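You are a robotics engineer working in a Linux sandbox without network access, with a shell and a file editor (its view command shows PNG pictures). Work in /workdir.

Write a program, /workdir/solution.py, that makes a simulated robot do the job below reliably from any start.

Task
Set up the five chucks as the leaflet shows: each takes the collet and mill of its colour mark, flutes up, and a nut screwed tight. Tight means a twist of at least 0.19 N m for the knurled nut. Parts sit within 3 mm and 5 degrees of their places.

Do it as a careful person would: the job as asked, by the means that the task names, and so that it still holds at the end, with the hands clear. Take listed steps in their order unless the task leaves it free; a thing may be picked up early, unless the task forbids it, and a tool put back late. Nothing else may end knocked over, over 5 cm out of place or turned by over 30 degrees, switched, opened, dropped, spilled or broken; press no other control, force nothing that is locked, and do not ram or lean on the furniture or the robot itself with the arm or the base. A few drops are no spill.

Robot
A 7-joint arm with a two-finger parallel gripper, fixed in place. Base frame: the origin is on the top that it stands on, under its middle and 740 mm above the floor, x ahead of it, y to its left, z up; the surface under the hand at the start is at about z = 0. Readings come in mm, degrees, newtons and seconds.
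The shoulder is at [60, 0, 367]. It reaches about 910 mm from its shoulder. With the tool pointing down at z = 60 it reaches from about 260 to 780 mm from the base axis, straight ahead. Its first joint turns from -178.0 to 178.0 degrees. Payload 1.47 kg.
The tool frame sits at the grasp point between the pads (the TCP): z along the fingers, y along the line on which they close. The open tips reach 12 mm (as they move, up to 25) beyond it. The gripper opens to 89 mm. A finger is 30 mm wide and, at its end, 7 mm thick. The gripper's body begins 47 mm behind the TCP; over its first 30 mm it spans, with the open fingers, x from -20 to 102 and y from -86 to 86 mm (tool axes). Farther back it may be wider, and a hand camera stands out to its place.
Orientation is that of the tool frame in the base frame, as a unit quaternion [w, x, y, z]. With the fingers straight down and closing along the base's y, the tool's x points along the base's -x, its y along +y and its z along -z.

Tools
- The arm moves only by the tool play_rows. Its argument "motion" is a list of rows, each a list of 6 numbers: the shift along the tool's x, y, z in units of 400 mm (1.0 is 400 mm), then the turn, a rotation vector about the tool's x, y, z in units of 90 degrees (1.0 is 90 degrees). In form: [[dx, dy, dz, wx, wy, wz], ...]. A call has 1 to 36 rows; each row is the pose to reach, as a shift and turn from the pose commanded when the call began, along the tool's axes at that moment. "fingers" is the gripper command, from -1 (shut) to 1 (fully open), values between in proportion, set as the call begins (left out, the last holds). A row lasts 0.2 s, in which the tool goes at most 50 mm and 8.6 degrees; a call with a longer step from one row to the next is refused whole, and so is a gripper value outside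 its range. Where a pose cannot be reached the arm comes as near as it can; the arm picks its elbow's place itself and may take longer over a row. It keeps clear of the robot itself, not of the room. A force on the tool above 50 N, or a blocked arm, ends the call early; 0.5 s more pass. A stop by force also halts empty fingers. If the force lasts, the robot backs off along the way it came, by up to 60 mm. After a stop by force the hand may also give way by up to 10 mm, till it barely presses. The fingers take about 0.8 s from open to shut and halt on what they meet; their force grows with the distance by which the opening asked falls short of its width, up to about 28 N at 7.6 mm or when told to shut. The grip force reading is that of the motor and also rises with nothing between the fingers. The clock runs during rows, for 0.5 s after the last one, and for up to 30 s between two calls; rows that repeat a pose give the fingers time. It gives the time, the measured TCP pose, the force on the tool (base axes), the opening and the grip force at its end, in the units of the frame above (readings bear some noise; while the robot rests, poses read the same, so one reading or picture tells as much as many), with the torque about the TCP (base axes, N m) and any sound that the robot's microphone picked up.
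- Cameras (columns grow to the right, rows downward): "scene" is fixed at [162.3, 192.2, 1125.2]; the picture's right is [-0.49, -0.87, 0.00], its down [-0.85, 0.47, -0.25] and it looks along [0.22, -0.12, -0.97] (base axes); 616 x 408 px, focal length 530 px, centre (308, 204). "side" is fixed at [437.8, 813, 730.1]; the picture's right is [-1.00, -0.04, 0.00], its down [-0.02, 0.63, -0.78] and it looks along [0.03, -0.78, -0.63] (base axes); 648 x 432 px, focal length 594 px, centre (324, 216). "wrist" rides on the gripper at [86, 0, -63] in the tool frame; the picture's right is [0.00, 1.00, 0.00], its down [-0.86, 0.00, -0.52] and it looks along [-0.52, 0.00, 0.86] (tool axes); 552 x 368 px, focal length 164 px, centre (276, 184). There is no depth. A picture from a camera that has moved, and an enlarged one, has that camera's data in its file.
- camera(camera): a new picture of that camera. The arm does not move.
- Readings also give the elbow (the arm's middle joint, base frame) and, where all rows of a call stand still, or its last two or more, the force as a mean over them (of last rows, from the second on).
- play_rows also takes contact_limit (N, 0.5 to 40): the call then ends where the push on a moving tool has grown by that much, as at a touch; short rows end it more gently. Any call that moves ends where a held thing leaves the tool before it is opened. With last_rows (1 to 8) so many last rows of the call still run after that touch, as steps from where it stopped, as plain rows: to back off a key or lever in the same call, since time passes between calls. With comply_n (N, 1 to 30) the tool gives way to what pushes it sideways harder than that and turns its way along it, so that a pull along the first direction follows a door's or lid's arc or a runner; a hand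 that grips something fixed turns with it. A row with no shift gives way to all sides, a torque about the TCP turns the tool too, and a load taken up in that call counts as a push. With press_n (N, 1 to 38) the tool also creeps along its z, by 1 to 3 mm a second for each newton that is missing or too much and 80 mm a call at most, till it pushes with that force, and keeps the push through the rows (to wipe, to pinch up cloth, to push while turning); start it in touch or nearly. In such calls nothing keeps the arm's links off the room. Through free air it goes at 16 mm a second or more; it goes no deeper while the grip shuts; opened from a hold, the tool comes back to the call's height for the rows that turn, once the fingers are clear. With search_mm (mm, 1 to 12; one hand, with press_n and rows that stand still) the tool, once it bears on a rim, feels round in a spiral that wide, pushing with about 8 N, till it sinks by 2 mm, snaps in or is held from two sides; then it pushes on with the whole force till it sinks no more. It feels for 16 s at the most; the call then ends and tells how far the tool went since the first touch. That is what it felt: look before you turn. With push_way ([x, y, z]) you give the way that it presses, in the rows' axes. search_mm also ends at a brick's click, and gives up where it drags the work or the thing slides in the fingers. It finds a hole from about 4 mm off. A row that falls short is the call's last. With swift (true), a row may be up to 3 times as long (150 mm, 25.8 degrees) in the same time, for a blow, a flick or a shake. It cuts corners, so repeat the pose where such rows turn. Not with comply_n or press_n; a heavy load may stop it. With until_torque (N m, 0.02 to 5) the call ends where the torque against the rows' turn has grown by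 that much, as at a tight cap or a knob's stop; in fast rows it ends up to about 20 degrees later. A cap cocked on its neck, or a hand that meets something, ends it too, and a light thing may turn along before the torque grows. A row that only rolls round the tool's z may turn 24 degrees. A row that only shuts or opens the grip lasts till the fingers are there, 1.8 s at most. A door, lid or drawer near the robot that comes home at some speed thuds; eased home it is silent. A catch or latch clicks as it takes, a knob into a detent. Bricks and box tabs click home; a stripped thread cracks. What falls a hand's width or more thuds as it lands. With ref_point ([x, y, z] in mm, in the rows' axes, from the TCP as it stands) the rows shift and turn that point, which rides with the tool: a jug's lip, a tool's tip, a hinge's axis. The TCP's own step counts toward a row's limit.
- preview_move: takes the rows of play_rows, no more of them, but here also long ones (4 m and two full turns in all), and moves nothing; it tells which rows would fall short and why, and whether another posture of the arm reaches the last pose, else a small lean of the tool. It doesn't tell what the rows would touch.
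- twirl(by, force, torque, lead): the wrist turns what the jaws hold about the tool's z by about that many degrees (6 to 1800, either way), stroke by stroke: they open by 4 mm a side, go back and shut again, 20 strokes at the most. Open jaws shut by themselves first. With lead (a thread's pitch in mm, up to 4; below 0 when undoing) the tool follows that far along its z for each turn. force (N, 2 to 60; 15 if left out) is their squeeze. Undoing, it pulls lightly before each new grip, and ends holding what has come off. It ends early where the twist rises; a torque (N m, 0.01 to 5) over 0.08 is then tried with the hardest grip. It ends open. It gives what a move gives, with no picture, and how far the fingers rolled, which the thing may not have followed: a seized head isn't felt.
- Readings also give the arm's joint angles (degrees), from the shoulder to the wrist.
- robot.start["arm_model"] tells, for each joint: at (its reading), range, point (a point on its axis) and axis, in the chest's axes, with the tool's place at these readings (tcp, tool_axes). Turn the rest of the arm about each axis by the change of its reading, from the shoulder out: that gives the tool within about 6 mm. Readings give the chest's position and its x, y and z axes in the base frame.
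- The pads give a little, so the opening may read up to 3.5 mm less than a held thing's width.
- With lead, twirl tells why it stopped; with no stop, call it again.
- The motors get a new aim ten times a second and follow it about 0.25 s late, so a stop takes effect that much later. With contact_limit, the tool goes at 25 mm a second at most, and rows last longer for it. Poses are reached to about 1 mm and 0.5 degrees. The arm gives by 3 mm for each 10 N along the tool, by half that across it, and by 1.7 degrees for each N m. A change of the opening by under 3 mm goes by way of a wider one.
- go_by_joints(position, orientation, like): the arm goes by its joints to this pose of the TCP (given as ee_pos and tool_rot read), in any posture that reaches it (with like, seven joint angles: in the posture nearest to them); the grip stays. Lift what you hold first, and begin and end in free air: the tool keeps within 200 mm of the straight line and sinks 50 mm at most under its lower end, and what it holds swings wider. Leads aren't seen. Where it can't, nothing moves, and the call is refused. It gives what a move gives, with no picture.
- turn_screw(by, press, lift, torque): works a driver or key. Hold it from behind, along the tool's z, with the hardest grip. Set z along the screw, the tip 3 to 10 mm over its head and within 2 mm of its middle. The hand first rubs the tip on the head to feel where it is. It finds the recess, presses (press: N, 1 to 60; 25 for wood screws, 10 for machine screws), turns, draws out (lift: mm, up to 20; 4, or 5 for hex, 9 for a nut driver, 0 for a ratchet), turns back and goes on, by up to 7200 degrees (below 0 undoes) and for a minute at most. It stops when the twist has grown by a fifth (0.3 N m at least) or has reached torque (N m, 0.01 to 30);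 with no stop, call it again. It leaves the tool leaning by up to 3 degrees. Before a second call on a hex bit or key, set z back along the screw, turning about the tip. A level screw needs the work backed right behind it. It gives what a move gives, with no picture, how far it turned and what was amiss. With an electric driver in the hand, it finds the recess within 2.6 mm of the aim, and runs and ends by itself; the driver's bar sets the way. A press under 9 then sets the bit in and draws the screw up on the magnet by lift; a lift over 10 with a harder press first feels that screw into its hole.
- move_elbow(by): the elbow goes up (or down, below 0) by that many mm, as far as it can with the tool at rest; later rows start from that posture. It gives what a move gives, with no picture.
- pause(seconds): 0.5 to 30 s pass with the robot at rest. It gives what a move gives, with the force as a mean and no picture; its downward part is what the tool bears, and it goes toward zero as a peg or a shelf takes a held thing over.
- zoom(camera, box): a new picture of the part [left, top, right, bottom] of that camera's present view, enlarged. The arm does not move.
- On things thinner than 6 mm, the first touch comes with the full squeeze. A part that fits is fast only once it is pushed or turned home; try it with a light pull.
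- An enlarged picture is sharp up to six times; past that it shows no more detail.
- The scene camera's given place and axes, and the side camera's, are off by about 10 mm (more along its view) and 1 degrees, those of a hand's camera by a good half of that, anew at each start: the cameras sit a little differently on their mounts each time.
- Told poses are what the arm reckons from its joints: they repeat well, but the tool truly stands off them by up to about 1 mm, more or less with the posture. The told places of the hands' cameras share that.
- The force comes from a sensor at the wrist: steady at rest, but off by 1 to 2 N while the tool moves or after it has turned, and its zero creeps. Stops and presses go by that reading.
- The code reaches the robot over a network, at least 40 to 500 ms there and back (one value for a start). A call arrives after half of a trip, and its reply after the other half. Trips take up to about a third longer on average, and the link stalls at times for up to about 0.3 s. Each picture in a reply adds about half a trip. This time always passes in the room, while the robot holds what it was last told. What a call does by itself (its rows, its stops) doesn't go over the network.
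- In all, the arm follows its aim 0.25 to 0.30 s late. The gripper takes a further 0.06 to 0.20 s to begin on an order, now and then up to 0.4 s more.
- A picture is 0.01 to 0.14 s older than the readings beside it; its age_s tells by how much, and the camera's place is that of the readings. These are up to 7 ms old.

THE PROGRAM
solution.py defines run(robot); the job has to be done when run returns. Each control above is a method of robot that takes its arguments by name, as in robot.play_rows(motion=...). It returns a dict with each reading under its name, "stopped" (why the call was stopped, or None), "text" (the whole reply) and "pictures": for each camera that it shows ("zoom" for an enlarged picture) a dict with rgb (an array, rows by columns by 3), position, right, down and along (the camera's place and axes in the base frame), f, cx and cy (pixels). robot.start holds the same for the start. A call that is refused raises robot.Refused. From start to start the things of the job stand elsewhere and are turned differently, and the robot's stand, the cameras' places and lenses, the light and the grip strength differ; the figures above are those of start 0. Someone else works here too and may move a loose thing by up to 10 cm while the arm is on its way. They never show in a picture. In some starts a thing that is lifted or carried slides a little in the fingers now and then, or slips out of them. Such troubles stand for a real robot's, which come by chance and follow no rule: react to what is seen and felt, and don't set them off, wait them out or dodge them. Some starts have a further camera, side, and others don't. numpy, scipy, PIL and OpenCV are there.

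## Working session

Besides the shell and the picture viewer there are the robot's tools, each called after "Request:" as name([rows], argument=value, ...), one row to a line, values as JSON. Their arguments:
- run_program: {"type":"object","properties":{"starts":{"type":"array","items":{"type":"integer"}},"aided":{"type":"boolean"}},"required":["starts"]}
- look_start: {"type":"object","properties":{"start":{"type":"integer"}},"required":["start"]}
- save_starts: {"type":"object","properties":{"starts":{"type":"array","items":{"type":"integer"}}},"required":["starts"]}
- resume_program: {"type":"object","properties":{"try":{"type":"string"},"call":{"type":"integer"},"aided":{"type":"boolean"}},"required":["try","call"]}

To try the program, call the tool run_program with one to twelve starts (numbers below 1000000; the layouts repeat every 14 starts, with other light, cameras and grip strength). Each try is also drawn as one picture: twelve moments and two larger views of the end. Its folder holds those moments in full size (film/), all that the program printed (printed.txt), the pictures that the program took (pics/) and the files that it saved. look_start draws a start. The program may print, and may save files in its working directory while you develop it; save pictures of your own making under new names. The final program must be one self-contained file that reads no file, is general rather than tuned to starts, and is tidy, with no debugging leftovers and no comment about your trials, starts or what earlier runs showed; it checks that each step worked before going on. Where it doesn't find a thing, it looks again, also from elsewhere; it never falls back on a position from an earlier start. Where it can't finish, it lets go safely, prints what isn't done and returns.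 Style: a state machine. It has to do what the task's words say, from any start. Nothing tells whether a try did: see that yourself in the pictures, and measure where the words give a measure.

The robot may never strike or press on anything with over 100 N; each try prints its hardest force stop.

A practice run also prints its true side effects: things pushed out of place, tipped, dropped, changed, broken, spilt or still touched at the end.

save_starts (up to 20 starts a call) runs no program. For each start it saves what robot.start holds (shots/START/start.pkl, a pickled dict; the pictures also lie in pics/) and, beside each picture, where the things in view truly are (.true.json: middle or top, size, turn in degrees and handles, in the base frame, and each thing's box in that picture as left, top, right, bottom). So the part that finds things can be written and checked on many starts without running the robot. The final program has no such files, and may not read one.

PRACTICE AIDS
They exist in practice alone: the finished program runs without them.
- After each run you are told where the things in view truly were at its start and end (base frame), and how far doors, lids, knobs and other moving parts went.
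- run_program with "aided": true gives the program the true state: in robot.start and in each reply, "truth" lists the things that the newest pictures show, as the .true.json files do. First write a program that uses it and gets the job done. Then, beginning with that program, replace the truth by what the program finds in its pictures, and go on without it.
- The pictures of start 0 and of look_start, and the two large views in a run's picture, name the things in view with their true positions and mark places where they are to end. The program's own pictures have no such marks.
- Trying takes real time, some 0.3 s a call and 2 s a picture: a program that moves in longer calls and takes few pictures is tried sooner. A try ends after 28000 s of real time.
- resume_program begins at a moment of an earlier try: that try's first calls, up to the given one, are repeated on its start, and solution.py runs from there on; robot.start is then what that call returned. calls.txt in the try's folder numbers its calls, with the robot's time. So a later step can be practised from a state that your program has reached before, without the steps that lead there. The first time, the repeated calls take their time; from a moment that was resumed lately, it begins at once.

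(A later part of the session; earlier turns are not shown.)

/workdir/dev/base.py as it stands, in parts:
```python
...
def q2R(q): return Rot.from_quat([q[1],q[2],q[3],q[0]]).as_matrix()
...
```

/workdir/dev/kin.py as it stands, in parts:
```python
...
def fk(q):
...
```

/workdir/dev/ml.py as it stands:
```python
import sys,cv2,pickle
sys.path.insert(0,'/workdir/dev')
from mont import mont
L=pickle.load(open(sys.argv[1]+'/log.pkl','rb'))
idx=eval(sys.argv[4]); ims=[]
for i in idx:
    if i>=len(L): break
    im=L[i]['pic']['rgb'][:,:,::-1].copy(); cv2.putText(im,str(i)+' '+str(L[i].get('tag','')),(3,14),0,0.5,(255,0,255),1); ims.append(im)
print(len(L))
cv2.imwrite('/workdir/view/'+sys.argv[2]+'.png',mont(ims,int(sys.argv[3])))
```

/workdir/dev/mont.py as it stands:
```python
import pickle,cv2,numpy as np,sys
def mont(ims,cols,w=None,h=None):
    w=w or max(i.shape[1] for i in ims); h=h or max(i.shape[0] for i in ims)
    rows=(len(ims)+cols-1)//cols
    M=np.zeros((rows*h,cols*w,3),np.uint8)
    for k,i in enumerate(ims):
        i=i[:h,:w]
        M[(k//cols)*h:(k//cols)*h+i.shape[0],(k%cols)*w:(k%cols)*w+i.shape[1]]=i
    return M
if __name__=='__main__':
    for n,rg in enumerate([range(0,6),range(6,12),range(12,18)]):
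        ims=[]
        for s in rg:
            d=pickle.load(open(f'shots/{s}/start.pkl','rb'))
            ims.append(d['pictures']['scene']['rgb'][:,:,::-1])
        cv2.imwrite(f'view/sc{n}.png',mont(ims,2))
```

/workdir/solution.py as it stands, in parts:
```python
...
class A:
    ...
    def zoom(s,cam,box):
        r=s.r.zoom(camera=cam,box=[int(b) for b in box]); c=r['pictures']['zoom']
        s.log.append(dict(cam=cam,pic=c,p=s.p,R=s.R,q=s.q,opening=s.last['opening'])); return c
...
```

```bash
cd /workdir/dev && python3 - <<'E'
import pickle,numpy as np
from base import *
from kin import *
np.set_printoptions(precision=2)
L=pickle.load(open('../runs/006_start7/log.pkl','rb'))
for i,l in enumerate(L):
    if l['cam']!='wrist': continue
    c=l['pic']; p,R=fk(l['q'])[6]
    print(i,l['p'],'base',c['position']-l['p']-l['R']@[86,0,-63.4],'fk-ee',p-l['p'])
for s in range(20):
    d=pickle.load(open(f'../shots/{s}/start.pkl','rb')); c=d['pictures']['wrist']; R=q2R(d['tool_rot']); p=np.array(d['ee_pos'])
    print(s,R.T@(c['position']-p),'base',c['position']-p-R@[86,0,-63.4],fk(np.array(d['joint angles']))[6][0]-p,c['f'],c['rgb'].shape,(R.T@c['along']).round(3).tolist())
E
cut -c1-200 ../runs/006_start7/printed.txt | head -40; cat ../runs/005_start2/pics/*_wrist.json | head -c 900
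```

```text
0 [515.2 169.4 159.7] base [ 0.92 -0.48 -0.05] fk-ee [0.66 0.03 0.7 ]
1 [515.2 169.4 159.7] base [ 0.52 -0.38 -0.15] fk-ee [0.66 0.03 0.7 ]
2 [514.7 170.3 118.2] base [ 0.69 -0.59 -0.33] fk-ee [-0.23  0.28 -0.03]
3 [514.7 170.4 118.2] base [ 0.83 -0.68 -0.09] fk-ee [0.24 0.27 0.19]
4 [515.2 170.5 127.4] base [ 0.68 -0.7   0.  ] fk-ee [-0.42  0.23 -0.01]
5 [624.1 337.2 199.3] base [ 0.53 -0.83  0.16] fk-ee [ 0.18 -0.06 -0.1 ]
6 [516.4 169.8 189.5] base [ 0.47 -0.83  0.47] fk-ee [-0.06 -0.78 -0.02]
7 [516.4 169.8 189.5] base [ 0.47 -0.73  0.37] fk-ee [-0.06 -0.78 -0.02]
8 [516.7 170.2 141.9] base [ 0.21 -0.7  -0.21] fk-ee [-0.28  0.6  -0.03]
9 [516.7 170.2 141.9] base [ 0.31 -0.7  -0.21] fk-ee [-0.28  0.6  -0.03]
10 [512.6 172.3 140.9] base [ 0.53 -0.93 -0.1 ] fk-ee [-0.24  0.25 -0.58]
12 [512.7 172.3 140.9] base [ 0.38 -1.04 -0.04] fk-ee [-0.28  0.14 -0.58]
13 [516.4 169.1 191. ] base [ 0.27 -0.29  0.01] fk-ee [-0.03  0.27  0.34]
14 [516.4 169.1 191. ] base [ 0.17 -0.29  0.11] fk-ee [-0.03  0.27  0.34]
15 [515.2 169.2 113.2] base [ 0.63 -0.72  0.17] fk-ee [-0.62 -0.15 -0.18]
16 [515.2 169.2 113.2] base [ 0.73 -0.72  0.17] fk-ee [-0.62 -0.15 -0.18]
18 [515.6 170.3 109. ] base [ 0.9  -1.14  0.02] fk-ee [ 0.02 -0.69  0.06]
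19 [515.6 170.3 109. ] base [ 0.9  -1.14  0.02] fk-ee [ 0.02 -0.69  0.06]
0 [ 85.7   1.2 -63.4] base [0.3 1.2 0. ] [-0.26  0.25 -0.35] 163.9 (368, 552, 3) [-0.517, -0.001, 0.856]
1 [ 85.1    0.33 -63.4 ] base [0.9  0.33 0.  ] [-0.45 -0.37 -0.17] 163.9 (368, 552, 3) [-0.518, -0.001, 0.855]
2 [ 86.73   1.13 -63.23] base [-0.73  1.13 -0.17] [ 0.08  0.47 -0.01] 163.9 (368, 552, 3) [-0.519, -0.0, 0.855]
3 [ 86.3   1.1 -63.5] base [-0.3  1.1  0.1] [-0.12 -0.09 -0.31] 163.9 (368, 552, 3) [-0.516, -0.001, 0.856]
4 [ 84.8  -0.7 -63.6] base [ 1.2 -0.7  0.2] [0.56 0.38 0.17] 163.9 (368, 552, 3) [-0.517, -0.001, 0.856]
5 [ 86.8  -1.3 -63.6] base [-0.8 -1.3  0.2] [-0.35 -0.05 -0.21] 163.9 (368, 552, 3) [-0.517, 0.002, 0.856]
6 [ 85.3    0.71 -63.6 ] base [0.7  0.72 0.2 ] [0.14 0.37 0.08] 163.9 (368, 552, 3) [-0.516, -0.002, 0.856]
7 [ 85.68  -0.85 -63.07] base [ 0.33 -0.85 -0.33] [-0.24 -0.63 -0.36] 163.9 (368, 552, 3) [-0.518, -0.001, 0.855]
8 [ 87.3    0.23 -63.3 ] base [-1.3   0.23 -0.1 ] [ 0.25 -0.    0.22] 163.9 (368, 552, 3) [-0.517, 0.002, 0.856]
9 [ 84.97   0.1  -63.47] base [1.03 0.1  0.07] [ 0.11  0.07 -0.26] 163.9 (368, 552, 3) [-0.517, 0.0, 0.856]
10 [ 87.   -0.3 -63.3] base [-1.  -0.3 -0.1] [ 0.2  -0.09  0.42] 163.9 (368, 552, 3) [-0.517, 0.0, 0.856]
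11 [ 85.   -0.3 -63.6] base [ 1.  -0.3  0.2] [-0.07 -0.01 -0.  ] 163.9 (368, 552, 3) [-0.516, -0.0, 0.856]
12 [ 86.93   0.83 -63.13] base [-0.93  0.83 -0.27] [ 0.16  0.09 -0.33] 163.9 (368, 552, 3) [-0.518, 0.0, 0.855]
13 [ 87.23   0.4  -63.53] base [-1.23  0.4   0.13] [0.47 0.09 0.17] 163.9 (368, 552, 3) [-0.518, -0.001, 0.855]
14 [ 86.    -0.63 -63.3 ] base [-0.   -0.63 -0.1 ] [ 0.02 -0.13  0.07] 163.9 (368, 552, 3) [-0.518, -0.0, 0.855]
15 [ 86.    1.2 -63.6] base [0.  1.2 0.2] [-0.02 -0.24  0.3 ] 163.9 (368, 552, 3) [-0.517, 0.001, 0.856]
16 [ 85.9  -0.9 -63.4] base [ 0.1 -0.9 -0. ] [-0.56  0.14  0.18] 163.9 (368, 552, 3) [-0.517, -0.002, 0.856]
17 [ 85.6    1.17 -63.4 ] base [0.4  1.17 0.  ] [-0.06 -0.05  0.05] 163.9 (368, 552, 3) [-0.518, 0.0, 0.856]
18 [ 86.6  -1.1 -63.3] base [-0.6 -1.1 -0.1] [-0.09 -0.11 -0.07] 163.9 (368, 552, 3) [-0.516, 0.001, 0.856]
19 [ 86.   -1.3 -63.4] base [ 0.  -1.3  0. ] [-0.01 -0.17 -0.3 ] 163.9 (368, 552, 3) [-0.517, -0.0, 0.856]
down 8.2 [434.2, 334.8, 52.6] F [0.2, -0.1, 0.1] T [0.01, 0.03, -0.04] o 50.2 0.0 q7 -1.6 []
grip 10.0 [433.9, 334.6, 52.4] F [0.4, -0.1, 0.0] T [0.0, 0.05, -0.04] o 31.7 27.7 q7 -1.5 ['mean force: [0.38, -0.02, 0.07]']
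lift 11.8 [434.0, 333.8, 180.4] F [0.8, -0.3, -1.4] T [0.06, 0.11, -0.05] o 31.7 27.3 q7 -2.4 []
over 14.1 [515.2, 169.4, 159.7] F [0.5, 0.0, -1.2] T [-0.01, 0.07, -0.05] o 31.7 27.8 q7 -24.9 []
   truth [('red-topped collet', [515.0, 169.0, 127.0], 0, 101.0, [107.0, 148.0])]
in 16.7 [514.7, 170.3, 118.2] F [0.1, -0.6, -1.3] T [0.01, -0.06, -0.01] o 31.7 27.7 q7 -26.4 []
   truth [('red-topped collet', [515.0, 170.0, 86.0], 0, 102.0, [66.0, 106.0])]
open 18.0 [514.7, 170.4, 118.2] F [0.1, -0.2, 0.4] T [0.03, 0.02, 0.0] o 45.2 0.1 q7 -26.3 ['mean force: [0.14, -0.31, -0.15]']
   truth [('red-topped collet', [515.0, 170.0, 82.0], 0, 103.0, [62.0, 102.0])]
push 21.9 [515.2, 170.5, 127.4] F [0.0, 0.4, 0.6] T [-0.04, -0.05, 0.0] o 13.9 0.1 q7 -26.5 ["stopped in row 1: the force on the tool changed by as much as was asked; the commanded pose now lies on th
   truth [('red-topped collet', [516.0, 170.0, 82.0], 0, 103.0, [62.0, 102.0])]
down 27.6 [623.9, 337.6, 85.6] F [-0.3, 0.3, 0.0] T [-0.03, -0.05, 0.02] o 39.9 0.0 q7 -97.1 []
grip 28.9 [623.7, 337.4, 85.2] F [-0.2, 0.6, 0.1] T [-0.01, -0.1, 0.03] o 11.9 27.4 q7 -97.1 ['mean force: [-0.4, 0.4, -0.02]']
lift 30.7 [624.1, 337.2, 199.3] F [-0.1, 0.3, -1.5] T [-0.04, -0.01, 0.02] o 11.9 27.8 q7 -99.0 []
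   truth [('red-banded mill', [624.0, 337.0, 161.0], 0, -135.0, [119.0, 202.0])]
   truth [('red-banded mill', [516.0, 169.0, 151.0], 0, -135.0, [110.0, 193.0])]
in 36.3 [516.7, 170.2, 141.9] F [-0.5, -0.5, 0.3] T [0.01, 0.01, 0.01] o 11.9 28.2 q7 -109.0 ["stopped in row 2: the force on the tool changed by as much as was asked; the commanded pose now lies on t
   truth [('red-banded mill', [516.0, 170.0, 104.0], 0, -135.0, [62.0, 145.0])]
search 53.9 [512.6, 172.3, 140.9] F [2.7, -8.4, 10.1] T [-0.23, 0.0, -0.03] o 11.9 27.9 q7 -106.7 ['mean force: [-0.39, -0.65, 6.71]', 'the tool went since the first touch: [-4.1, 1.9, -1.1]']
   truth [('red-banded mill', [514.0, 171.0, 104.0], 4, -130.0, [62.0, 146.0])]
open 56.2 [512.7, 172.3, 140.9] F [0.2, -0.2, 0.1] T [0.02, 0.03, 0.0] o 39.9 0.0 q7 -106.6 ['mean force: [0.22, -0.3, 0.19]']
   truth [('red-banded mill', [516.0, 169.0, 104.0], 0, -131.0, [62.0, 145.0])]
down 62.9 [274.3, 99.0, 28.3] F [0.6, -0.2, 0.0] T [0.03, 0.09, -0.03] o 70.0 0.1 q7 15.2 []
grip 64.7 [274.7, 99.1, 28.0] F [0.8, 0.4, 0.2] T [-0.05, 0.1, -0.02] o 54.1 28.2 q7 15.1 ['mean force: [0.29, 0.1, 0.51]']
lift 67.4 [274.5, 99.8, 200.0] F [0.1, 0.0, -1.2] T [-0.01, 0.02, -0.02] o 54.1 27.6 q7 -33.0 []
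   truth [('knurled nut', [517.0, 170.0, 174.0], 1, 76.0, [163.0, 185.0])]
in 74.0 [515.2, 169.2, 113.2] F [0.5, -0.2, -2.1] T [0.0, 0.06, 0.04] o 54.1 28.0 q7 -13.2 ["stopped in row 1: the force on the tool changed by as much as was asked; the commanded pose now lies on the
   truth [('knurled nut', [515.0, 169.0, 96.0], 0, 77.0, [85.0, 107.0])]
twirl 146.2 [515.6, 170.3, 109.0] F [-0.1, 0.1, -0.4] T [-0.01, -0.02, 0.01] o 67.7 0.2 q7 101.5 ['mean force: [-0.07, 0.18, -0.42]', 'fingers rolled: 1068.0', 'strokes: 8', 'stopped: the twist at the
   truth [('knurled nut', [515.0, 169.0, 91.0], 0, 77.0, [81.0, 102.0])]
102.72752904891968
{"position": [370.3, 73.2, 422.5], "right": [0.0025, 1.0, -0.0001], "down": [0.856, -0.002, 0.517], "along": [0.517, -0.0015, -0.856], "f": 163.9, "cx": 276.0, "cy": 184.0, "age_s": 0.025}{"position": [369.1, -229.0, 409.7], "right": [-0.4984, -0.8669, -0.0019], "down": [-0.8508, 0.4886, 0.1932], "along": [-0.1665, 0.0979, -0.9812], "f": 163.9, "cx": 276.0, "cy": 184.0, "age_s": 0.049}{"position": [369.3, -255.6, 348.8], "right": [-1.0, 0.0003, 0.0014], "down": [0.0007, 0.9612, 0.2758], "along": [-0.0013, 0.2758, -0.9612], "f": 163.9, "cx": 276.0, "cy": 184.0, "age_s": 0.024}{"position": [333.8, -150.5, 226.7], "right": [-0.4995, -0.8664, -0.0007], "down": [-0.7412, 0.4268, 0.5182], "along": [-0.4487, 0.2593, -0.8553], "f": 163.9, "cx": 276.0, "cy": 184.0, "age_s": 0.024}{"position": [303.4, -108.4, 378.5], "right": [-0.499, -0.8666, -0.0005], "down": [-0.7414, 0.4265, 0.5181], "along": 
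```

```bash
cd /workdir && python3 dev/ml.py runs/006_start7 a 3 '[1,7,9,14,16,19]'; python3 dev/ml.py runs/005_start2 b 3 '[1,3,9,10,11,12,16,19,21]'
```

```text
22
28
```

View /workdir/view/a.png

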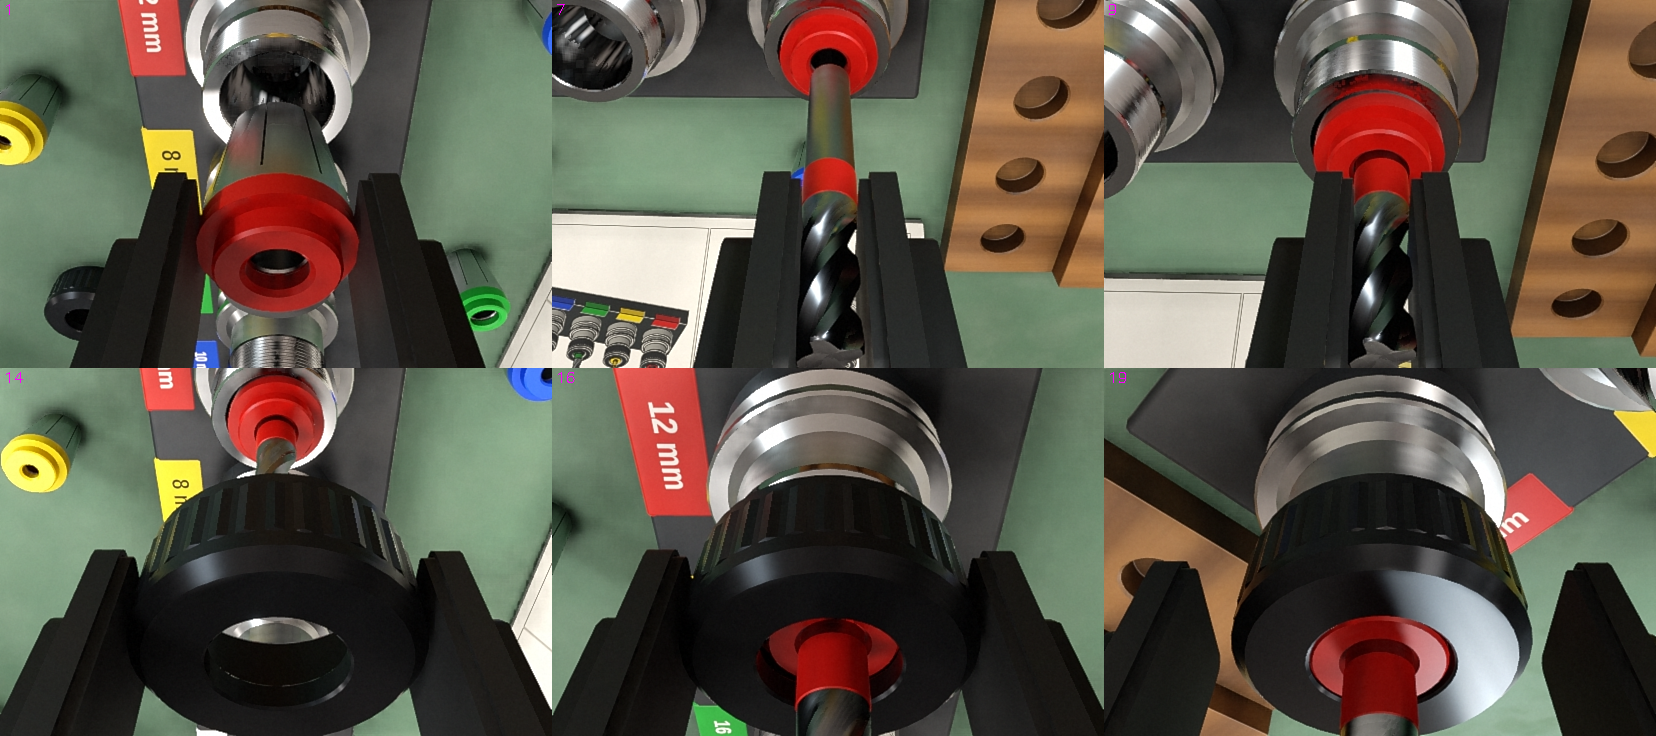

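View /workdir/view/b.png

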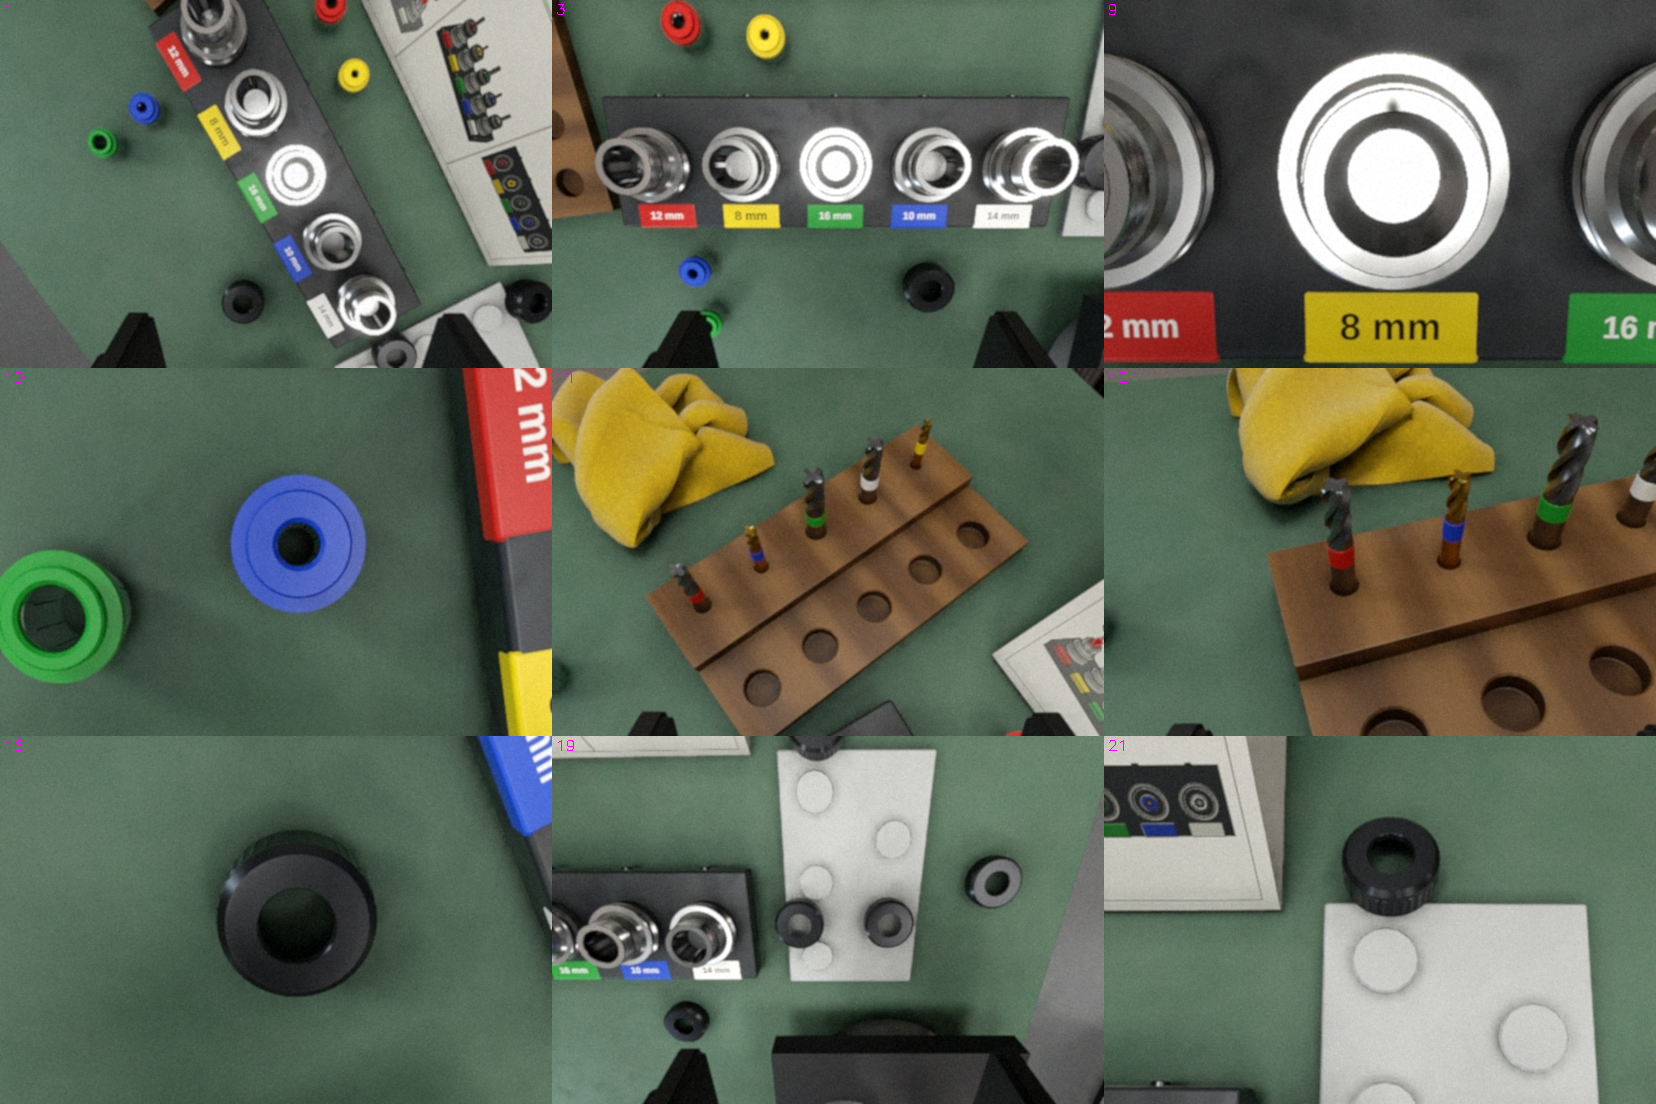

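```bash
mkdir -p /workdir/dev/src && cd /workdir/dev/src && cat > 10_head.py <<'E'
"""Sets up five collet chucks: all collets, then all mills, then all nuts.

The wrist camera surveys the bench and is calibrated on the block's labels.
Every grasp and route is planned against a model of the arm and the bench,
and each step is checked by sight or touch before the next one begins.
Lengths are in mm and angles in degrees, in the base frame unless stated.
"""
from dataclasses import dataclass, field
from functools import cached_property, lru_cache
from itertools import product
from typing import NamedTuple

import cv2
import numpy as np
from scipy.optimize import least_squares
from scipy.spatial.transform import Rotation

UP = np.array([0., 0., 1.])


class Trouble(Exception):
    """A step did not go as planned."""


E
cat > 20_geom.py <<'E'
# ---------------------------------------------------------------- geometry

def unit(v):
    return v / np.maximum(np.linalg.norm(v, axis=-1, keepdims=True), 1e-9)


def length(v):
    return np.linalg.norm(v, axis=-1)


def wrap(angle):
    return (angle + 180) % 360 - 180


def bearing(y, x):
    return np.degrees(np.arctan2(y, x))


def angle_between(a, b):
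    return np.degrees(np.arccos(np.clip((unit(a) * unit(b)).sum(-1), -1, 1)))


def rot(axis, angle):
    """Rotations about the x (0), y (1) or z (2) axis."""
    a = np.radians(np.asarray(angle, float))
    i, j = (axis + 1) % 3, (axis + 2) % 3
    R = np.zeros(a.shape + (3, 3))
    R[..., axis, axis] = 1
    R[..., i, i] = R[..., j, j] = np.cos(a)
    R[..., j, i], R[..., i, j] = np.sin(a), -np.sin(a)
    return R


def turn(vector):
    return Rotation.from_rotvec(np.radians(vector)).as_matrix()


def turn_of(R):
    return np.degrees(Rotation.from_matrix(R).as_rotvec())


def swing(a, b):
    """The least rotation that takes direction a to direction b."""
    return turn(unit(np.cross(a, b) + [1e-7, 0, 0]) * angle_between(a, b))


def transposed(R):
    return np.swapaxes(R, -1, -2)


def circle(radius, z, count=48):
    a = np.linspace(0, 2 * np.pi, count, endpoint=False)
    return np.c_[radius * np.cos(a), radius * np.sin(a), np.full(count, float(z))]


def grid(xs, ys, zs):
    return np.stack(np.meshgrid(xs, ys, zs), -1).reshape(-1, 3).astype(float)


class Frame(NamedTuple):
    """A place p and axes R; both may be stacks of many."""
    p: np.ndarray
    R: np.ndarray = np.eye(3)

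    @staticmethod
    def flat(x, y, yaw=0., z=0.):
        return Frame(np.array([x, y, z], float), rot(2, yaw))

    @property
    def z(self):
        return self.R[..., 2]

    def point(self, v):
        return self.p + self.R @ np.asarray(v, float)

    def points(self, vs):
        return self.p[..., None, :] + vs @ transposed(self.R)

    def local(self, vs):
        return (vs - self.p) @ self.R

    def moved(self, shift):
        return Frame(self.p + shift, self.R)

    def pick(self, index):
        return Frame(self.p[index], self.R[index])

    def inverse(self):
        back = transposed(self.R)
        return Frame(-(back @ self.p[..., None])[..., 0], back)

    def __matmul__(self, other):
        return Frame(self.p + (self.R @ other.p[..., None])[..., 0], self.R @ other.R)


class Solid(NamedTuple):
    """A box, or a cylinder about z, that spans low..high in its frame."""
    frame: Frame
    low: tuple
    high: tuple
    round: bool = False

    @staticmethod
    def cylinder(frame, radius, bottom, top):
        return Solid(frame, (-radius, -radius, bottom), (radius, radius, top), True)

    def distance(self, points):
        v = self.frame.local(points)
        x, y, z = (np.maximum(self.low[k] - v[..., k], v[..., k] - self.high[k]) for k in range(3))
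        if self.round:
            x, y = np.hypot(v[..., 0], v[..., 1]) - self.high[0], -np.inf
        outside = np.sqrt(np.maximum(x, 0) ** 2 + np.maximum(y, 0) ** 2 + np.maximum(z, 0) ** 2)
        return outside + np.minimum(np.maximum(np.maximum(x, y), z), 0)


def distance_to(solids, points):
    nearest = np.full(points.shape[:-1], 1e4)
    for solid in solids:
        nearest = np.minimum(nearest, solid.distance(points))
    return nearest


E
cat > 30_arm_model.py <<'E'
# --------------------------------------------------------- model of the arm

SHOULDER = np.array([60., 0., 367.])
UPPER, UPPER_OFFSET, FORE, FORE_OFFSET = 293., 52.5, 342.5, 77.5
WRIST_TO_TOOL = np.array([-76., 0., 246.8])
JOINT_LOW = np.array([-175., -116, -175, -3, -175, -95, -175])
JOINT_HIGH = np.array([175., 118, 175, 181, 175, 178, 175])
WIDE = 88.
PLATE = Solid(Frame.flat(0, 0), (-145, -128, 75), (135, 205, 100))
STAND = [PLATE,
         Solid.cylinder(Frame.flat(0, 0), 107, 0, 75),
         Solid.cylinder(Frame.flat(60, 0), 63, 100, 110),
         Solid.cylinder(Frame.flat(60, 0), 46, 100, 367),
         Solid.cylinder(Frame.flat(-100, 160), 45, 100, 1500)]


def link_frames(q):
    """The frames of the seven links at joint angles q; the last is the tool's."""
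    q = np.asarray(q, float)
    R1 = rot(2, q[..., 0])
    R2 = R1 @ rot(1, q[..., 1])
    R3 = R2 @ rot(2, q[..., 2])
    R4 = R3 @ rot(1, q[..., 3])
    R5 = R4 @ rot(2, q[..., 4])
    R6 = R5 @ rot(1, q[..., 5])
    elbow = SHOULDER + R3 @ [UPPER_OFFSET, 0, UPPER]
    wrist = elbow + R4 @ [-FORE_OFFSET, 0, FORE]
    shoulder = np.broadcast_to(SHOULDER, elbow.shape)
    return [Frame(shoulder, R1), Frame(shoulder, R2), Frame(elbow, R3), Frame(elbow, R4),
            Frame(wrist, R5), Frame(wrist, R6),
            Frame(wrist + R6 @ WRIST_TO_TOOL, R6 @ rot(2, q[..., 6] + 180))]


def tool_at(q):
    return link_frames(q)[-1]


def postures(tool, roll):
    """The four postures that reach tool with the last joint at roll; NaN if none."""
    R6 = tool.R @ rot(2, 180 - roll)
    span = tool.p - R6 @ WRIST_TO_TOOL - SHOULDER
    way = unit(span)
    upper, fore = np.hypot(UPPER, UPPER_OFFSET), np.hypot(FORE, FORE_OFFSET)
    crank = np.arctan2(FORE_OFFSET, FORE)
    found = []
    with np.errstate(invalid='ignore', divide='ignore'):
        bend = np.arccos((length(span) ** 2 - upper ** 2 - fore ** 2) / (2 * upper * fore))
        q4 = np.degrees(bend + np.arctan2(UPPER_OFFSET, UPPER) + crank)
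        cone = np.arctan2(upper * np.sin(bend), fore + upper * np.cos(bend)) + crank
        along = (R6[..., 1] * way).sum(-1)
        across = R6[..., 1] - along[..., None] * way
        share = (-along / (length(across) * np.tan(cone)))[..., None]
        across = unit(across)
        for side in (1, -1):
            out = share * across + side * np.sqrt(1 - share ** 2) * np.cross(way, across)
            z4 = np.cos(cone)[..., None] * way + np.sin(cone)[..., None] * out
            y4 = np.cross(way, out)
            R4 = np.stack([np.cross(y4, z4), y4, z4], -1)
            R3, W = R4 @ rot(1, -q4), transposed(R4) @ R6
            q1 = bearing(R3[..., 1, 2], R3[..., 0, 2])
            q2 = angle_between(R3[..., 2], UP)
            q3 = bearing(R3[..., 2, 1], -R3[..., 2, 0])
            rest = [q4, bearing(-W[..., 0, 1], W[..., 1, 1]), bearing(-W[..., 2, 0], W[..., 2, 2]),
                    np.broadcast_to(roll, q1.shape)]
            found.append(np.stack([q1, q2, q3] + rest, -1))
            found.append(np.stack([wrap(q1 + 180), -q2, wrap(q3 + 180)] + rest, -1))
    return np.stack(found, -2)


def nearest_posture(tool, q):
    """The posture nearest to q that reaches tool with the same last joint."""
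    options = postures(tool, q[..., 6])
    change = np.nan_to_num(np.abs(options - q[..., None, :]).max(-1), nan=1e3)
    return np.take_along_axis(options, change.argmin(-1)[..., None, None], -2)[..., 0, :]


def plain_posture(azimuth, reach, height, lean=0., roll=0.):
    """The arm in one upright plane, with the tool leaning outward by lean."""
    tool = Frame(np.array([SHOULDER[0] + reach, 0., height]), rot(1, -lean) @ rot(0, 180))
    options = postures(tool, np.array(0.))
    q = options[np.nan_to_num(np.abs(options[:, [0, 2, 4]]).sum(1), nan=1e3).argmin()]
    return q + [azimuth, 0, 0, 0, 0, 0, roll]


def joint_margin(q):
    return np.nan_to_num(np.minimum(q - JOINT_LOW, JOINT_HIGH - q).min(-1), nan=-1e3)


def azimuth_of(point):
    return bearing(point[..., 1] - SHOULDER[1], point[..., 0] - SHOULDER[0])


def reach_of(point):
    return length(point[..., :2] - SHOULDER[:2])


def tip_reach(opening):
    """How far the fingertips stand beyond the tool's origin."""
    return np.sqrt(55 ** 2 - (opening / 2 - 9) ** 2) - 30


def beads(start, end, radius, end_radius=None):
    """A row of spheres, each as x, y, z and radius."""
    end_radius = end_radius or radius
    count = int(np.ceil(length(np.subtract(end, start)) / (.9 * min(radius, end_radius)))) + 1
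    return np.c_[np.linspace(start, end, count), np.linspace(radius, end_radius, count)]


LINK_SPHERES = [
    beads((0, -8, 0), (0, 60, 0), 47),
    np.r_[beads((0, 75, 0), (0, 70, 110), 42), beads((0, 40, 135), (0, 0, 140), 47),
          beads((0, 0, 170), (0, 0, 200), 47)],
    np.r_[beads((-52, 0, -80), (-52, 0, 0), 47), beads((0, 15, 0), (0, -60, 0), 45)],
    np.r_[beads((0, -70, 0), (-65, -65, 75), 40), beads((-77, 0, 90), (-77, 0, 180), 43)],
    np.r_[beads((0, -15, -140), (0, -70, -75), 32, 22), beads((0, -75, -55), (0, -75, -30), 22),
          beads((0, -58, 0), (0, -30, 0), 38)],
    np.r_[beads((0, 0, 0), (0, 22, 0), 39), beads((-38, 10, 0), (-38, 10, 30), 40),
          beads((-76, 0, -10), (-76, 0, 100), 39)]]
PALM_SPHERES = np.r_[beads((0, -30, -70), (0, 30, -70), 23), beads((0, -24, -100), (0, 24, -100), 30),
                     beads((0, -10, -130), (0, 10, -130), 38), beads((-42, 0, -95), (-42, 0, -110), 20),
                     beads((50, 0, -114), (72, 0, -98), 11), [[91, 0, -80, 24]]]


@lru_cache
def finger_spheres(opening):
    half, tip = opening / 2, tip_reach(opening)
    knuckle = np.arctan2(tip + 30, half - 9) - np.radians(24.5)
    one = [[x, half + 3.5, tip - back, 4] for x in (-12, -4, 4, 12) for back in (3, 10)]
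    one += [[x, half + 7.5, tip - back, 8] for x in (-8, 8) for back in (19, 33)]
    one += [[x, half + out, tip - back, 10] for x in (-7, 7) for out, back in ((12, 48), (24, 62))]
    one += [[0, 35 + 49 * np.cos(knuckle), -91 + 49 * np.sin(knuckle), 11]]
    return np.r_[one, np.multiply(one, [1, -1, 1, 1])]


def hand_spheres(opening, load=None):
    spheres = [finger_spheres(round(float(opening))), PALM_SPHERES]
    return np.concatenate(spheres if load is None else spheres + [load])


def gap(frame, spheres, solids):
    """The least distance between the solids and the spheres that ride on frame."""
    return (distance_to(solids, frame.points(spheres[:, :3])) - spheres[:, 3]).min(-1)


def arm_gap(frames, solids):
    centres = np.concatenate([frames[k].points(LINK_SPHERES[k][:, :3]) for k in range(2, 6)], -2)
    return (distance_to(solids, centres) - np.concatenate(LINK_SPHERES[2:])[:, 3]).min(-1)


def self_gap(frames):
    """How far the robot is from where its own guard against self-collision sets in."""
    guarded = [spheres + [0, 0, 0, 24] for spheres in LINK_SPHERES]
    guarded.append(np.r_[finger_spheres(WIDE)[::2] + [0, 0, 0, 10], PALM_SPHERES + [0, 0, 0, 22]])
    gaps = []
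    for k in range(2, 7):
        centres = frames[k].points(guarded[k][:, :3])
        nearest = distance_to(STAND, centres)
        for j in range(k - 2 if k > 4 else k - 3):
            others = frames[j].points(LINK_SPHERES[j][:, :3])
            between = length(centres[..., None, :] - others[..., None, :, :]) - LINK_SPHERES[j][:, 3]
            nearest = np.minimum(nearest, between.min(-1))
        gaps.append((nearest - guarded[k][:, 3]).min(-1))
    return np.min(gaps, 0)


E
cd /workdir && python3 dev/ml.py runs/005_start2 a 3 '[0,17,18,22,23,25]'; cat runs/006_start7/calls.txt | head -12 | cut -c1-250
```

```text
28
1 1.2 s play_rows
2 5.1 s go_by_joints
3 6.7 s go_by_joints
4 8.2 s play_rows
5 10.0 s play_rows
6 11.8 s play_rows
7 14.1 s play_rows
8 14.2 s camera
9 14.3 s zoom
10 16.7 s play_rows
11 16.8 s camera
12 18.0 s play_rows
```

View /workdir/view/a.png

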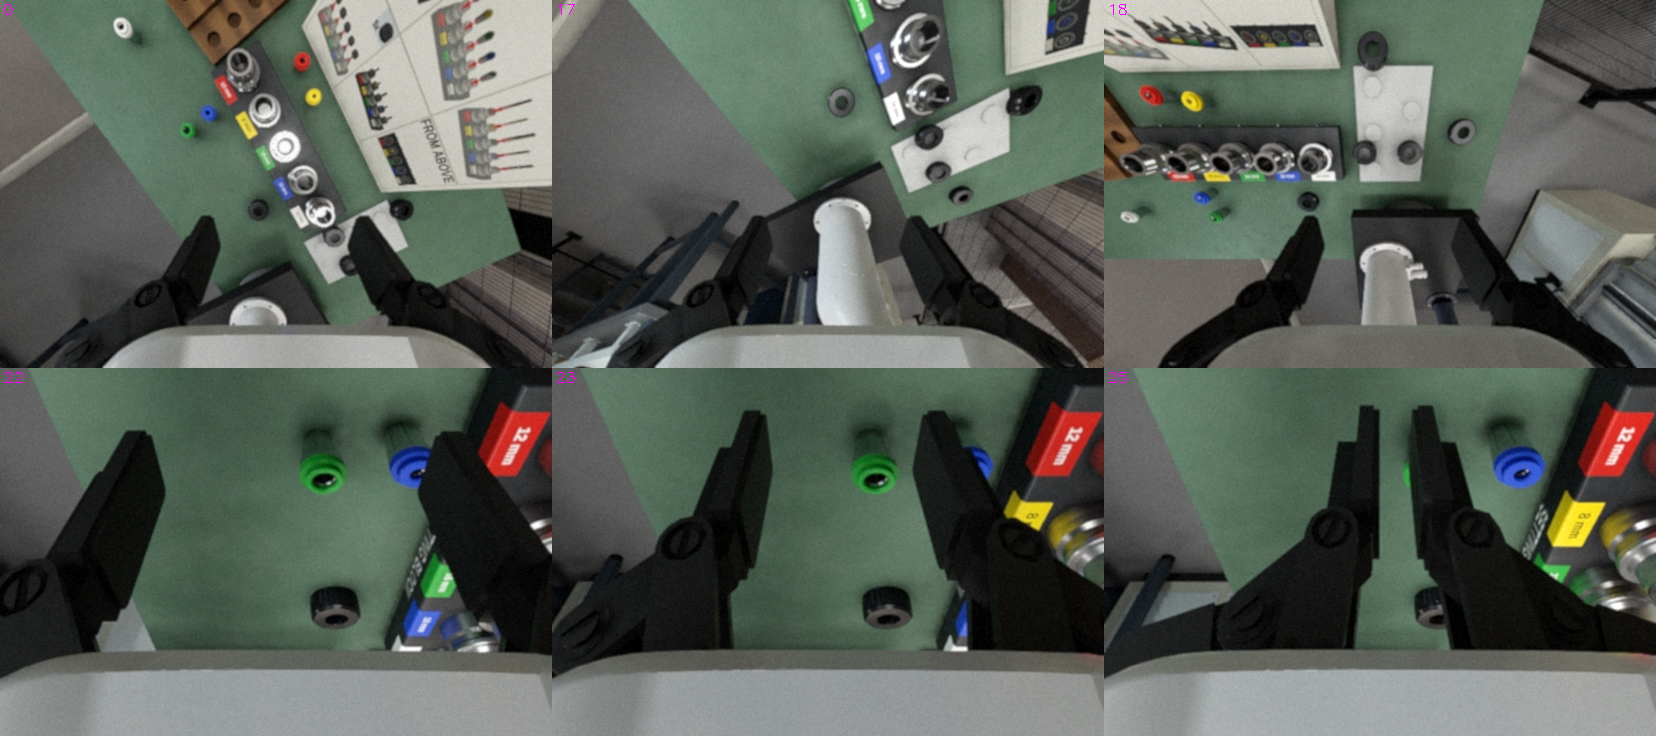

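```bash
cd /workdir/dev/src && cat > 40_motion.py <<'E'
# ------------------------------------------------------------------ motion

class Space(NamedTuple):
    """What a move has to keep clear of, and the spheres of the hand that moves."""
    things: list
    walls: list
    hand: np.ndarray

    def gaps(self, q):
        """The clearances from the things, from the walls and from the robot itself."""
        frames = link_frames(q)
        return np.stack([np.minimum(gap(frames[6], self.hand, solids), arm_gap(frames, solids) - 8)
                         for solids in (self.things, self.walls)] + [self_gap(frames)], -1)


class Router:
    """Finds a chain of straight joint moves from one posture to another."""
    MARGINS = np.array([25., 10., 12.])
    WEIGHTS = np.array([1, 1, .8, .8, .5, .5, .3])

    def __init__(self, space, start, goal):
        self.space, self.start, self.goal = space, start, goal
        self.ends = [(tool_at(q).p, space.gaps(q)) for q in (start, goal)]

    def clear(self, qs):
        place = tool_at(qs).p
        need = self.MARGINS
        for end, gaps in self.ends:
            need = np.minimum(need, gaps - 3 + .06 * length(place - end)[:, None])
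        return (self.space.gaps(qs) >= need).all(-1)

    def joined(self, a, b):
        qs = np.linspace(a, b, int(np.abs(b - a).max() / 2.5) + 3)[1:-1]
        return self.clear(qs[::5]).all() and self.clear(qs).all()

    def cost(self, *stops):
        return length(np.diff([self.start, *stops, self.goal], axis=0) * self.WEIGHTS).sum()

    def stopovers(self):
        stops = []
        for share in (0, .5, 1):
            between = self.start + share * (self.goal - self.start)
            tool = tool_at(between)
            inward = unit((SHOULDER - tool.p) * [1, 1, 0])
            for rise, draw in product((0, 60, 130, 220), (-120, 0, 80, 180)):
                stops.append(nearest_posture(tool.moved(rise * UP + draw * inward), between))
            for reach, height, lean in product((330, 430, 530), (230, 330, 430), (0, 25)):
                stops.append(plain_posture(azimuth_of(tool.p), reach, height, lean, between[6]))
        stops = np.array(stops)
        stops = stops[joint_margin(stops) > 5]
        return sorted(stops[self.clear(stops)], key=self.cost)

    def find(self):
        if self.joined(self.start, self.goal):
            return [self.goal]
        first, last = [], []
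        for stop in self.stopovers():
            leaves, arrives = self.joined(self.start, stop), self.joined(stop, self.goal)
            if leaves and arrives:
                return [stop, self.goal]
            first += [stop] * bool(leaves)
            last += [stop] * bool(arrives)
        for a, b in sorted(product(first, last), key=lambda pair: self.cost(*pair))[:300]:
            if self.joined(a, b):
                return [a, b, self.goal]
        raise Trouble("there is no clear route")


def short_legs(a, b):
    """Splits a joint move until the tool stays near the straight line on each leg."""
    place = tool_at(np.linspace(a, b, 11)).p
    stray = length(place - np.linspace(place[0], place[-1], 11)).max()
    sink = min(place[0, 2], place[-1, 2]) - place[:, 2].min()
    if stray < 140 and sink < 30:
        return [b]
    return short_legs(a, (a + b) / 2) + short_legs((a + b) / 2, b)


class Arm:
    """The robot's controls, with the latest readings and the commanded pose."""

    def __init__(self, robot):
        self.robot = robot
        self.read(robot.start)
        self.aim = self.tool

    def read(self, reply):
        self.reply = reply
        axes = Rotation.from_quat(np.roll(reply["tool_rot"], -1)).as_matrix()
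        self.tool = Frame(np.array(reply["ee_pos"], float), axes)
        self.q = np.array(reply["joint angles"], float)
        self.opening = reply["opening"]
        self.force = np.array(reply.get("mean force", reply["force"]), float)
        self.torque = np.array(reply["wrist_torque"], float)

    def call(self, control, goal, **arguments):
        """Runs a control that is to end at goal, and tells whether it got there."""
        try:
            self.read(getattr(self.robot, control)(**arguments))
        except self.robot.Refused as refusal:
            raise Trouble(f"{control} was refused: {refusal}") from None
        halted = self.reply["stopped"] or any(word in self.reply["text"] for word in ("stopped", "out of reach"))
        arrived = not halted and length(self.tool.p - goal.p) < 6
        self.aim = goal if arrived else self.tool
        return arrived

    def line(self, goal, step=35., turn_step=8., opening=None, **options):
        """Moves the tool straight to goal, by at most step and turn_step a row."""
        change = self.aim.inverse() @ goal
        shift, twist = change.p, turn_of(change.R)
        count = int(np.clip(np.ceil(max(length(shift) / step, length(twist) / turn_step)), 1, 36))
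        rows = np.outer(np.arange(1, count + 1) / count, np.r_[shift / 400, twist / 90])
        if opening is not None:
            options["fingers"] = float(np.clip(opening / 44.4 - 1, -1, 1))
        return self.call("play_rows", goal, motion=rows.tolist(), **options)

    def move(self, goal, **options):
        if not self.line(goal, **options):
            raise Trouble("a move through free air ended early")

    def grip(self, opening):
        self.line(self.aim, opening=opening)

    def rest(self):
        self.call("pause", self.aim, seconds=.5)

    def travel(self, goal, space):
        """Goes by the joints to the posture goal, clear of everything in space."""
        stops = [self.q] + Router(space, self.q, goal).find()
        for a, b in zip(stops, stops[1:]):
            for q in short_legs(a, b):
                tool = tool_at(q)
                quaternion = np.roll(Rotation.from_matrix(tool.R).as_quat(), 1)
                if not self.call("go_by_joints", tool, position=tool.p.tolist(),
                                 orientation=quaternion.tolist(), like=q.tolist()):
                    raise Trouble("a move by the joints ended early")


E
cd /workdir/dev && cat > rec.py <<'E'


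# ---- development only: recorder
import pickle as _pickle, time as _time, traceback as _tb
_run = run
LOG = []
class _Rec:
    def __init__(s, robot):
        s._r = robot; s.start = robot.start; s.Refused = robot.Refused
        s._add('start', {}, robot.start)
    def _add(s, name, kw, r):
        d = {k: v for k, v in r.items() if k != 'pictures'}
        d['pictures'] = {c: {k: v for k, v in p.items() if k != 'rgb'} for c, p in r.get('pictures', {}).items()}
        d['text'] = '\n'.join(l for l in d.get('text', '').split('\n') if not l.startswith('truth'))
        LOG.append(dict(name=name, kw=kw, reply=d, wall=_time.time(), cpu=_time.process_time(),
                        stack=[f.name for f in _tb.extract_stack()[-9:-2]]))
    def __getattr__(s, name):
        def f(**kw):
            try: r = getattr(s._r, name)(**kw)
            except s._r.Refused as e:
                s._add(name, kw, dict(refused=str(e))); raise
            s._add(name, kw, r); return r
        return f
def run(robot):
    np.set_printoptions(precision=1, suppress=True, linewidth=170)
    try: _run(_Rec(robot))
    finally:
        _pickle.dump(dict(log=LOG, notes=globals().get('NOTES', [])), open('log.pkl', 'wb'))
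        print('calls', len(LOG), 'wall', round(LOG[-1]['wall'] - LOG[0]['wall']), 'cpu', round(LOG[-1]['cpu'] - LOG[0]['cpu']))
E
cat > e6.py <<'E'
def proj(c,P):
    d=P-c['position']; z=np.maximum(d@c['along'],1)
    return np.stack([c['cx']-.5+c['f']*(d@c['right'])/z,c['cy']-.5+c['f']*(d@c['down'])/z],-1).astype(np.float32)
def matpts(pics):
    xs,ys=np.arange(-600,1400,10),np.arange(-1200,1200,10); G=grid(xs,ys,[0]).reshape(len(ys),len(xs),3); M=np.zeros(G.shape[:2],np.uint8)
    for c in pics:
        h=cv2.cvtColor(cv2.GaussianBlur(c['rgb'],(0,0),1),cv2.COLOR_RGB2HSV); m=cv2.inRange(h,(48,38,40),(85,150,255))
        u=np.clip(proj(c,G),-10,2000); M|=cv2.morphologyEx(cv2.remap(m,u[...,0],u[...,1],cv2.INTER_NEAREST),cv2.MORPH_OPEN,np.ones((7,7),np.uint8))
    return cv2.convexHull(G[M>0][:,:2].astype(np.float32))
def run(robot):
    arm=Arm(robot); pics=list(robot.start['pictures'].values())
    space=Space([Solid(Frame.flat(0,0),(-2e3,-2e3,-100),(2e3,2e3,290))],[],hand_spheres(WIDE))
    arm.line(arm.aim.moved(UP*max(0,380-arm.tool.p[2])),opening=WIDE)
    left=list(range(-115,70,30))
    while True:
        hull=matpts(pics)
        ok=[a for a in left if cv2.pointPolygonTest(hull,tuple(map(float,(SHOULDER+rot(2,a)@[480,0,0])[:2])),True)>15]
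        if not ok: break
        a=min(ok,key=lambda a:abs(a-azimuth_of(arm.tool.p))); left.remove(a)
        try: arm.travel(plain_posture(a,420,400,20),space)
        except Trouble as e: print(a,e); continue
        print(a,end=' ')
        for box in ([69,20,483,296],):
            pics.append(robot.zoom(camera='wrist',box=box)['pictures']['zoom'])
        robot.zoom(camera='wrist',box=[138,140,414,324])
        robot.zoom(camera='wrist',box=[138,10,414,194])
    p=robot.zoom(camera='wrist',box=[200,10,300,294])['pictures']['zoom']; print(p['rgb'].shape,p['f'],p['cx'],p['cy'])
E
cd /workdir && cat dev/src/[1-4]*.py dev/e6.py dev/rec.py > solution.py && python3 - <<'E'
import pickle,time
from solution import *
np.set_printoptions(precision=1, suppress=True, linewidth=170)
space=Space([Solid(Frame.flat(0,0),(-2e3,-2e3,-100),(2e3,2e3,290))],[],hand_spheres(WIDE))
for s in range(20):
    d=pickle.load(open(f'shots/{s}/start.pkl','rb')); hull=matpts(d['pictures'].values())
    ok=[a for a in range(-115,70,30) if cv2.pointPolygonTest(hull,tuple(map(float,(SHOULDER+rot(2,a)@[480,0,0])[:2])),True)>15]
    q=np.array(d['joint angles']); p=np.array(d['ee_pos']); a=min(ok,key=lambda a:abs(a-azimuth_of(p)))
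    t=time.time(); r=Router(space,q,plain_posture(a,420,400,20)).find()
    print(s,p,q,ok,np.round(cv2.minAreaRect(hull)[1]),len(r),space.gaps(q)[2].round(),round(time.time()-t,2))
print([space.gaps(plain_posture(a,420,400,20))[2].round() for a in range(-115,100,30)],plain_posture(0,420,400,20))
E
```

```text
0 [ 377.7 -265.1  319.4] [-47.1 -10.1   6.9 129.1   1.4  61.  139. ] [-85, -55, -25, 5, 35] [1221.  835.] 1 59.0 0.02
1 [ 506.3 -169.2  282.1] [  0.8   4.5 -22.1 119.7   2.1  56.2 157.6] [-85, -55, -25, 5, 35] [1252.  820.] 1 123.0 0.02
2 [456.9  71.9 359.1] [  92.3  -43.1  -63.8  123.3  -38.3   81.5 -137. ] [-115, -85, -55, -25, 5] [ 790. 1220.] 1 114.0 0.01
3 [ 421.1 -200.9  350.7] [-54.8 -12.7  23.8 125.3   5.5  66.5 146.2] [-85, -55, -25, 5, 35] [1231.  808.] 1 48.0 0.01
4 [459.1 -59.9 372.3] [-95.2 -49.2  63.2 120.8  42.6  87.6 134.8] [-55, -25, 5, 35] [1259.  820.] 3 59.0 0.71
5 [418.4   8.2 323.6] [  76.   -50.2  -59.2  135.4  -42.1   79.7 -141.9] [-85, -55, -25, 5, 35] [1237.  827.] 1 109.0 0.01
6 [460.4 -51.8 370.9] [-95.3 -51.2  63.3 120.8  44.1  88.8 134.6] [-55, -25, 5, 35] [1229.  809.] 3 60.0 0.46
7 [461.2 -43.6 264.7] [  79.   -43.8  -75.6  133.2  -46.3   68.4 -150.4] [-55, -25, 5, 35] [1241.  844.] 1 113.0 0.01
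8 [ 405.5 -297.1  307.9] [-43.5  -1.5   2.8 121.9   0.1  59.5 139.3] [-85, -55, -25, 5, 35] [1220.  800.] 1 103.0 0.01
9 [473.2 247.8 308.4] [  14.7    3.5   16.6  116.2   -1.2   60.4 -148.2] [-85, -55, -25, 5, 35] [1226.  804.] 1 117.0 0.01
10 [369.4 101.7 380.7] [  70.3  -41.4  -39.3  134.5  -25.1   80.7 -136.9] [-85, -55, -25, 5, 35] [1223.  799.] 1 115.0 0.01
11 [514.6   1.7 376.2] [  92.9  -35.6  -74.6  111.6  -34.7   81.1 -152.3] [-85, -55, -25, 5, 35] [1226.  815.] 1 119.0 0.01
12 [272.6 320.  296.6] [  50.8  -14.3    5.3  137.1    1.6   57.2 -124.8] [-55, -25, 5, 35] [1252.  792.] 1 96.0 0.01
13 [ 129.3 -352.9  364.2] [-85.7 -22.8   6.  133.    2.4  69.7  99. ] [-115, -85, -55, -25, 5] [1250.  820.] 1 31.0 0.01
14 [460.6 -48.1 315.6] [-93.7 -51.   68.8 127.7  47.3  80.6 134.6] [-85, -55, -25, 5, 35] [1396.  668.] 3 55.0 0.71
15 [ 405.6 -222.8  376.3] [-55.1 -13.7  20.2 122.2   4.9  70.7 143. ] [-85, -55, -25, 5, 35] [1252.  820.] 1 43.0 0.01
16 [ 160.8 -459.9  364.8] [-78.9  -1.1   1.2 111.9   0.   69.2 102.4] [-115, -85, -55, -25, 5] [ 800. 1210.] 1 106.0 0.01
17 [454.2  88.9 326.5] [  91.7  -38.3  -66.2  127.7  -36.3   73.7 -137.3] [-55, -25, 5, 35] [1230.  806.] 1 117.0 0.01
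18 [377.3 314.6 378.5] [  36.9   -6.     7.5  115.     0.8   71.  -136. ] [-55, -25, 5, 35] [1232.  810.] 1 95.0 0.01
19 [ 459.9 -175.3  347.4] [-57.9  -8.3  32.5 121.2   4.9  65.9 152.4] [-85, -55, -25, 5, 35] [1237.  806.] 1 70.0 0.01
[np.float64(34.0), np.float64(8.0), np.float64(-16.0), np.float64(-3.0), np.float64(56.0), np.float64(99.0), np.float64(101.0), np.float64(45.0)] [  0.  -26.5   0.  136.9  -0.   49.6   0. ]
```

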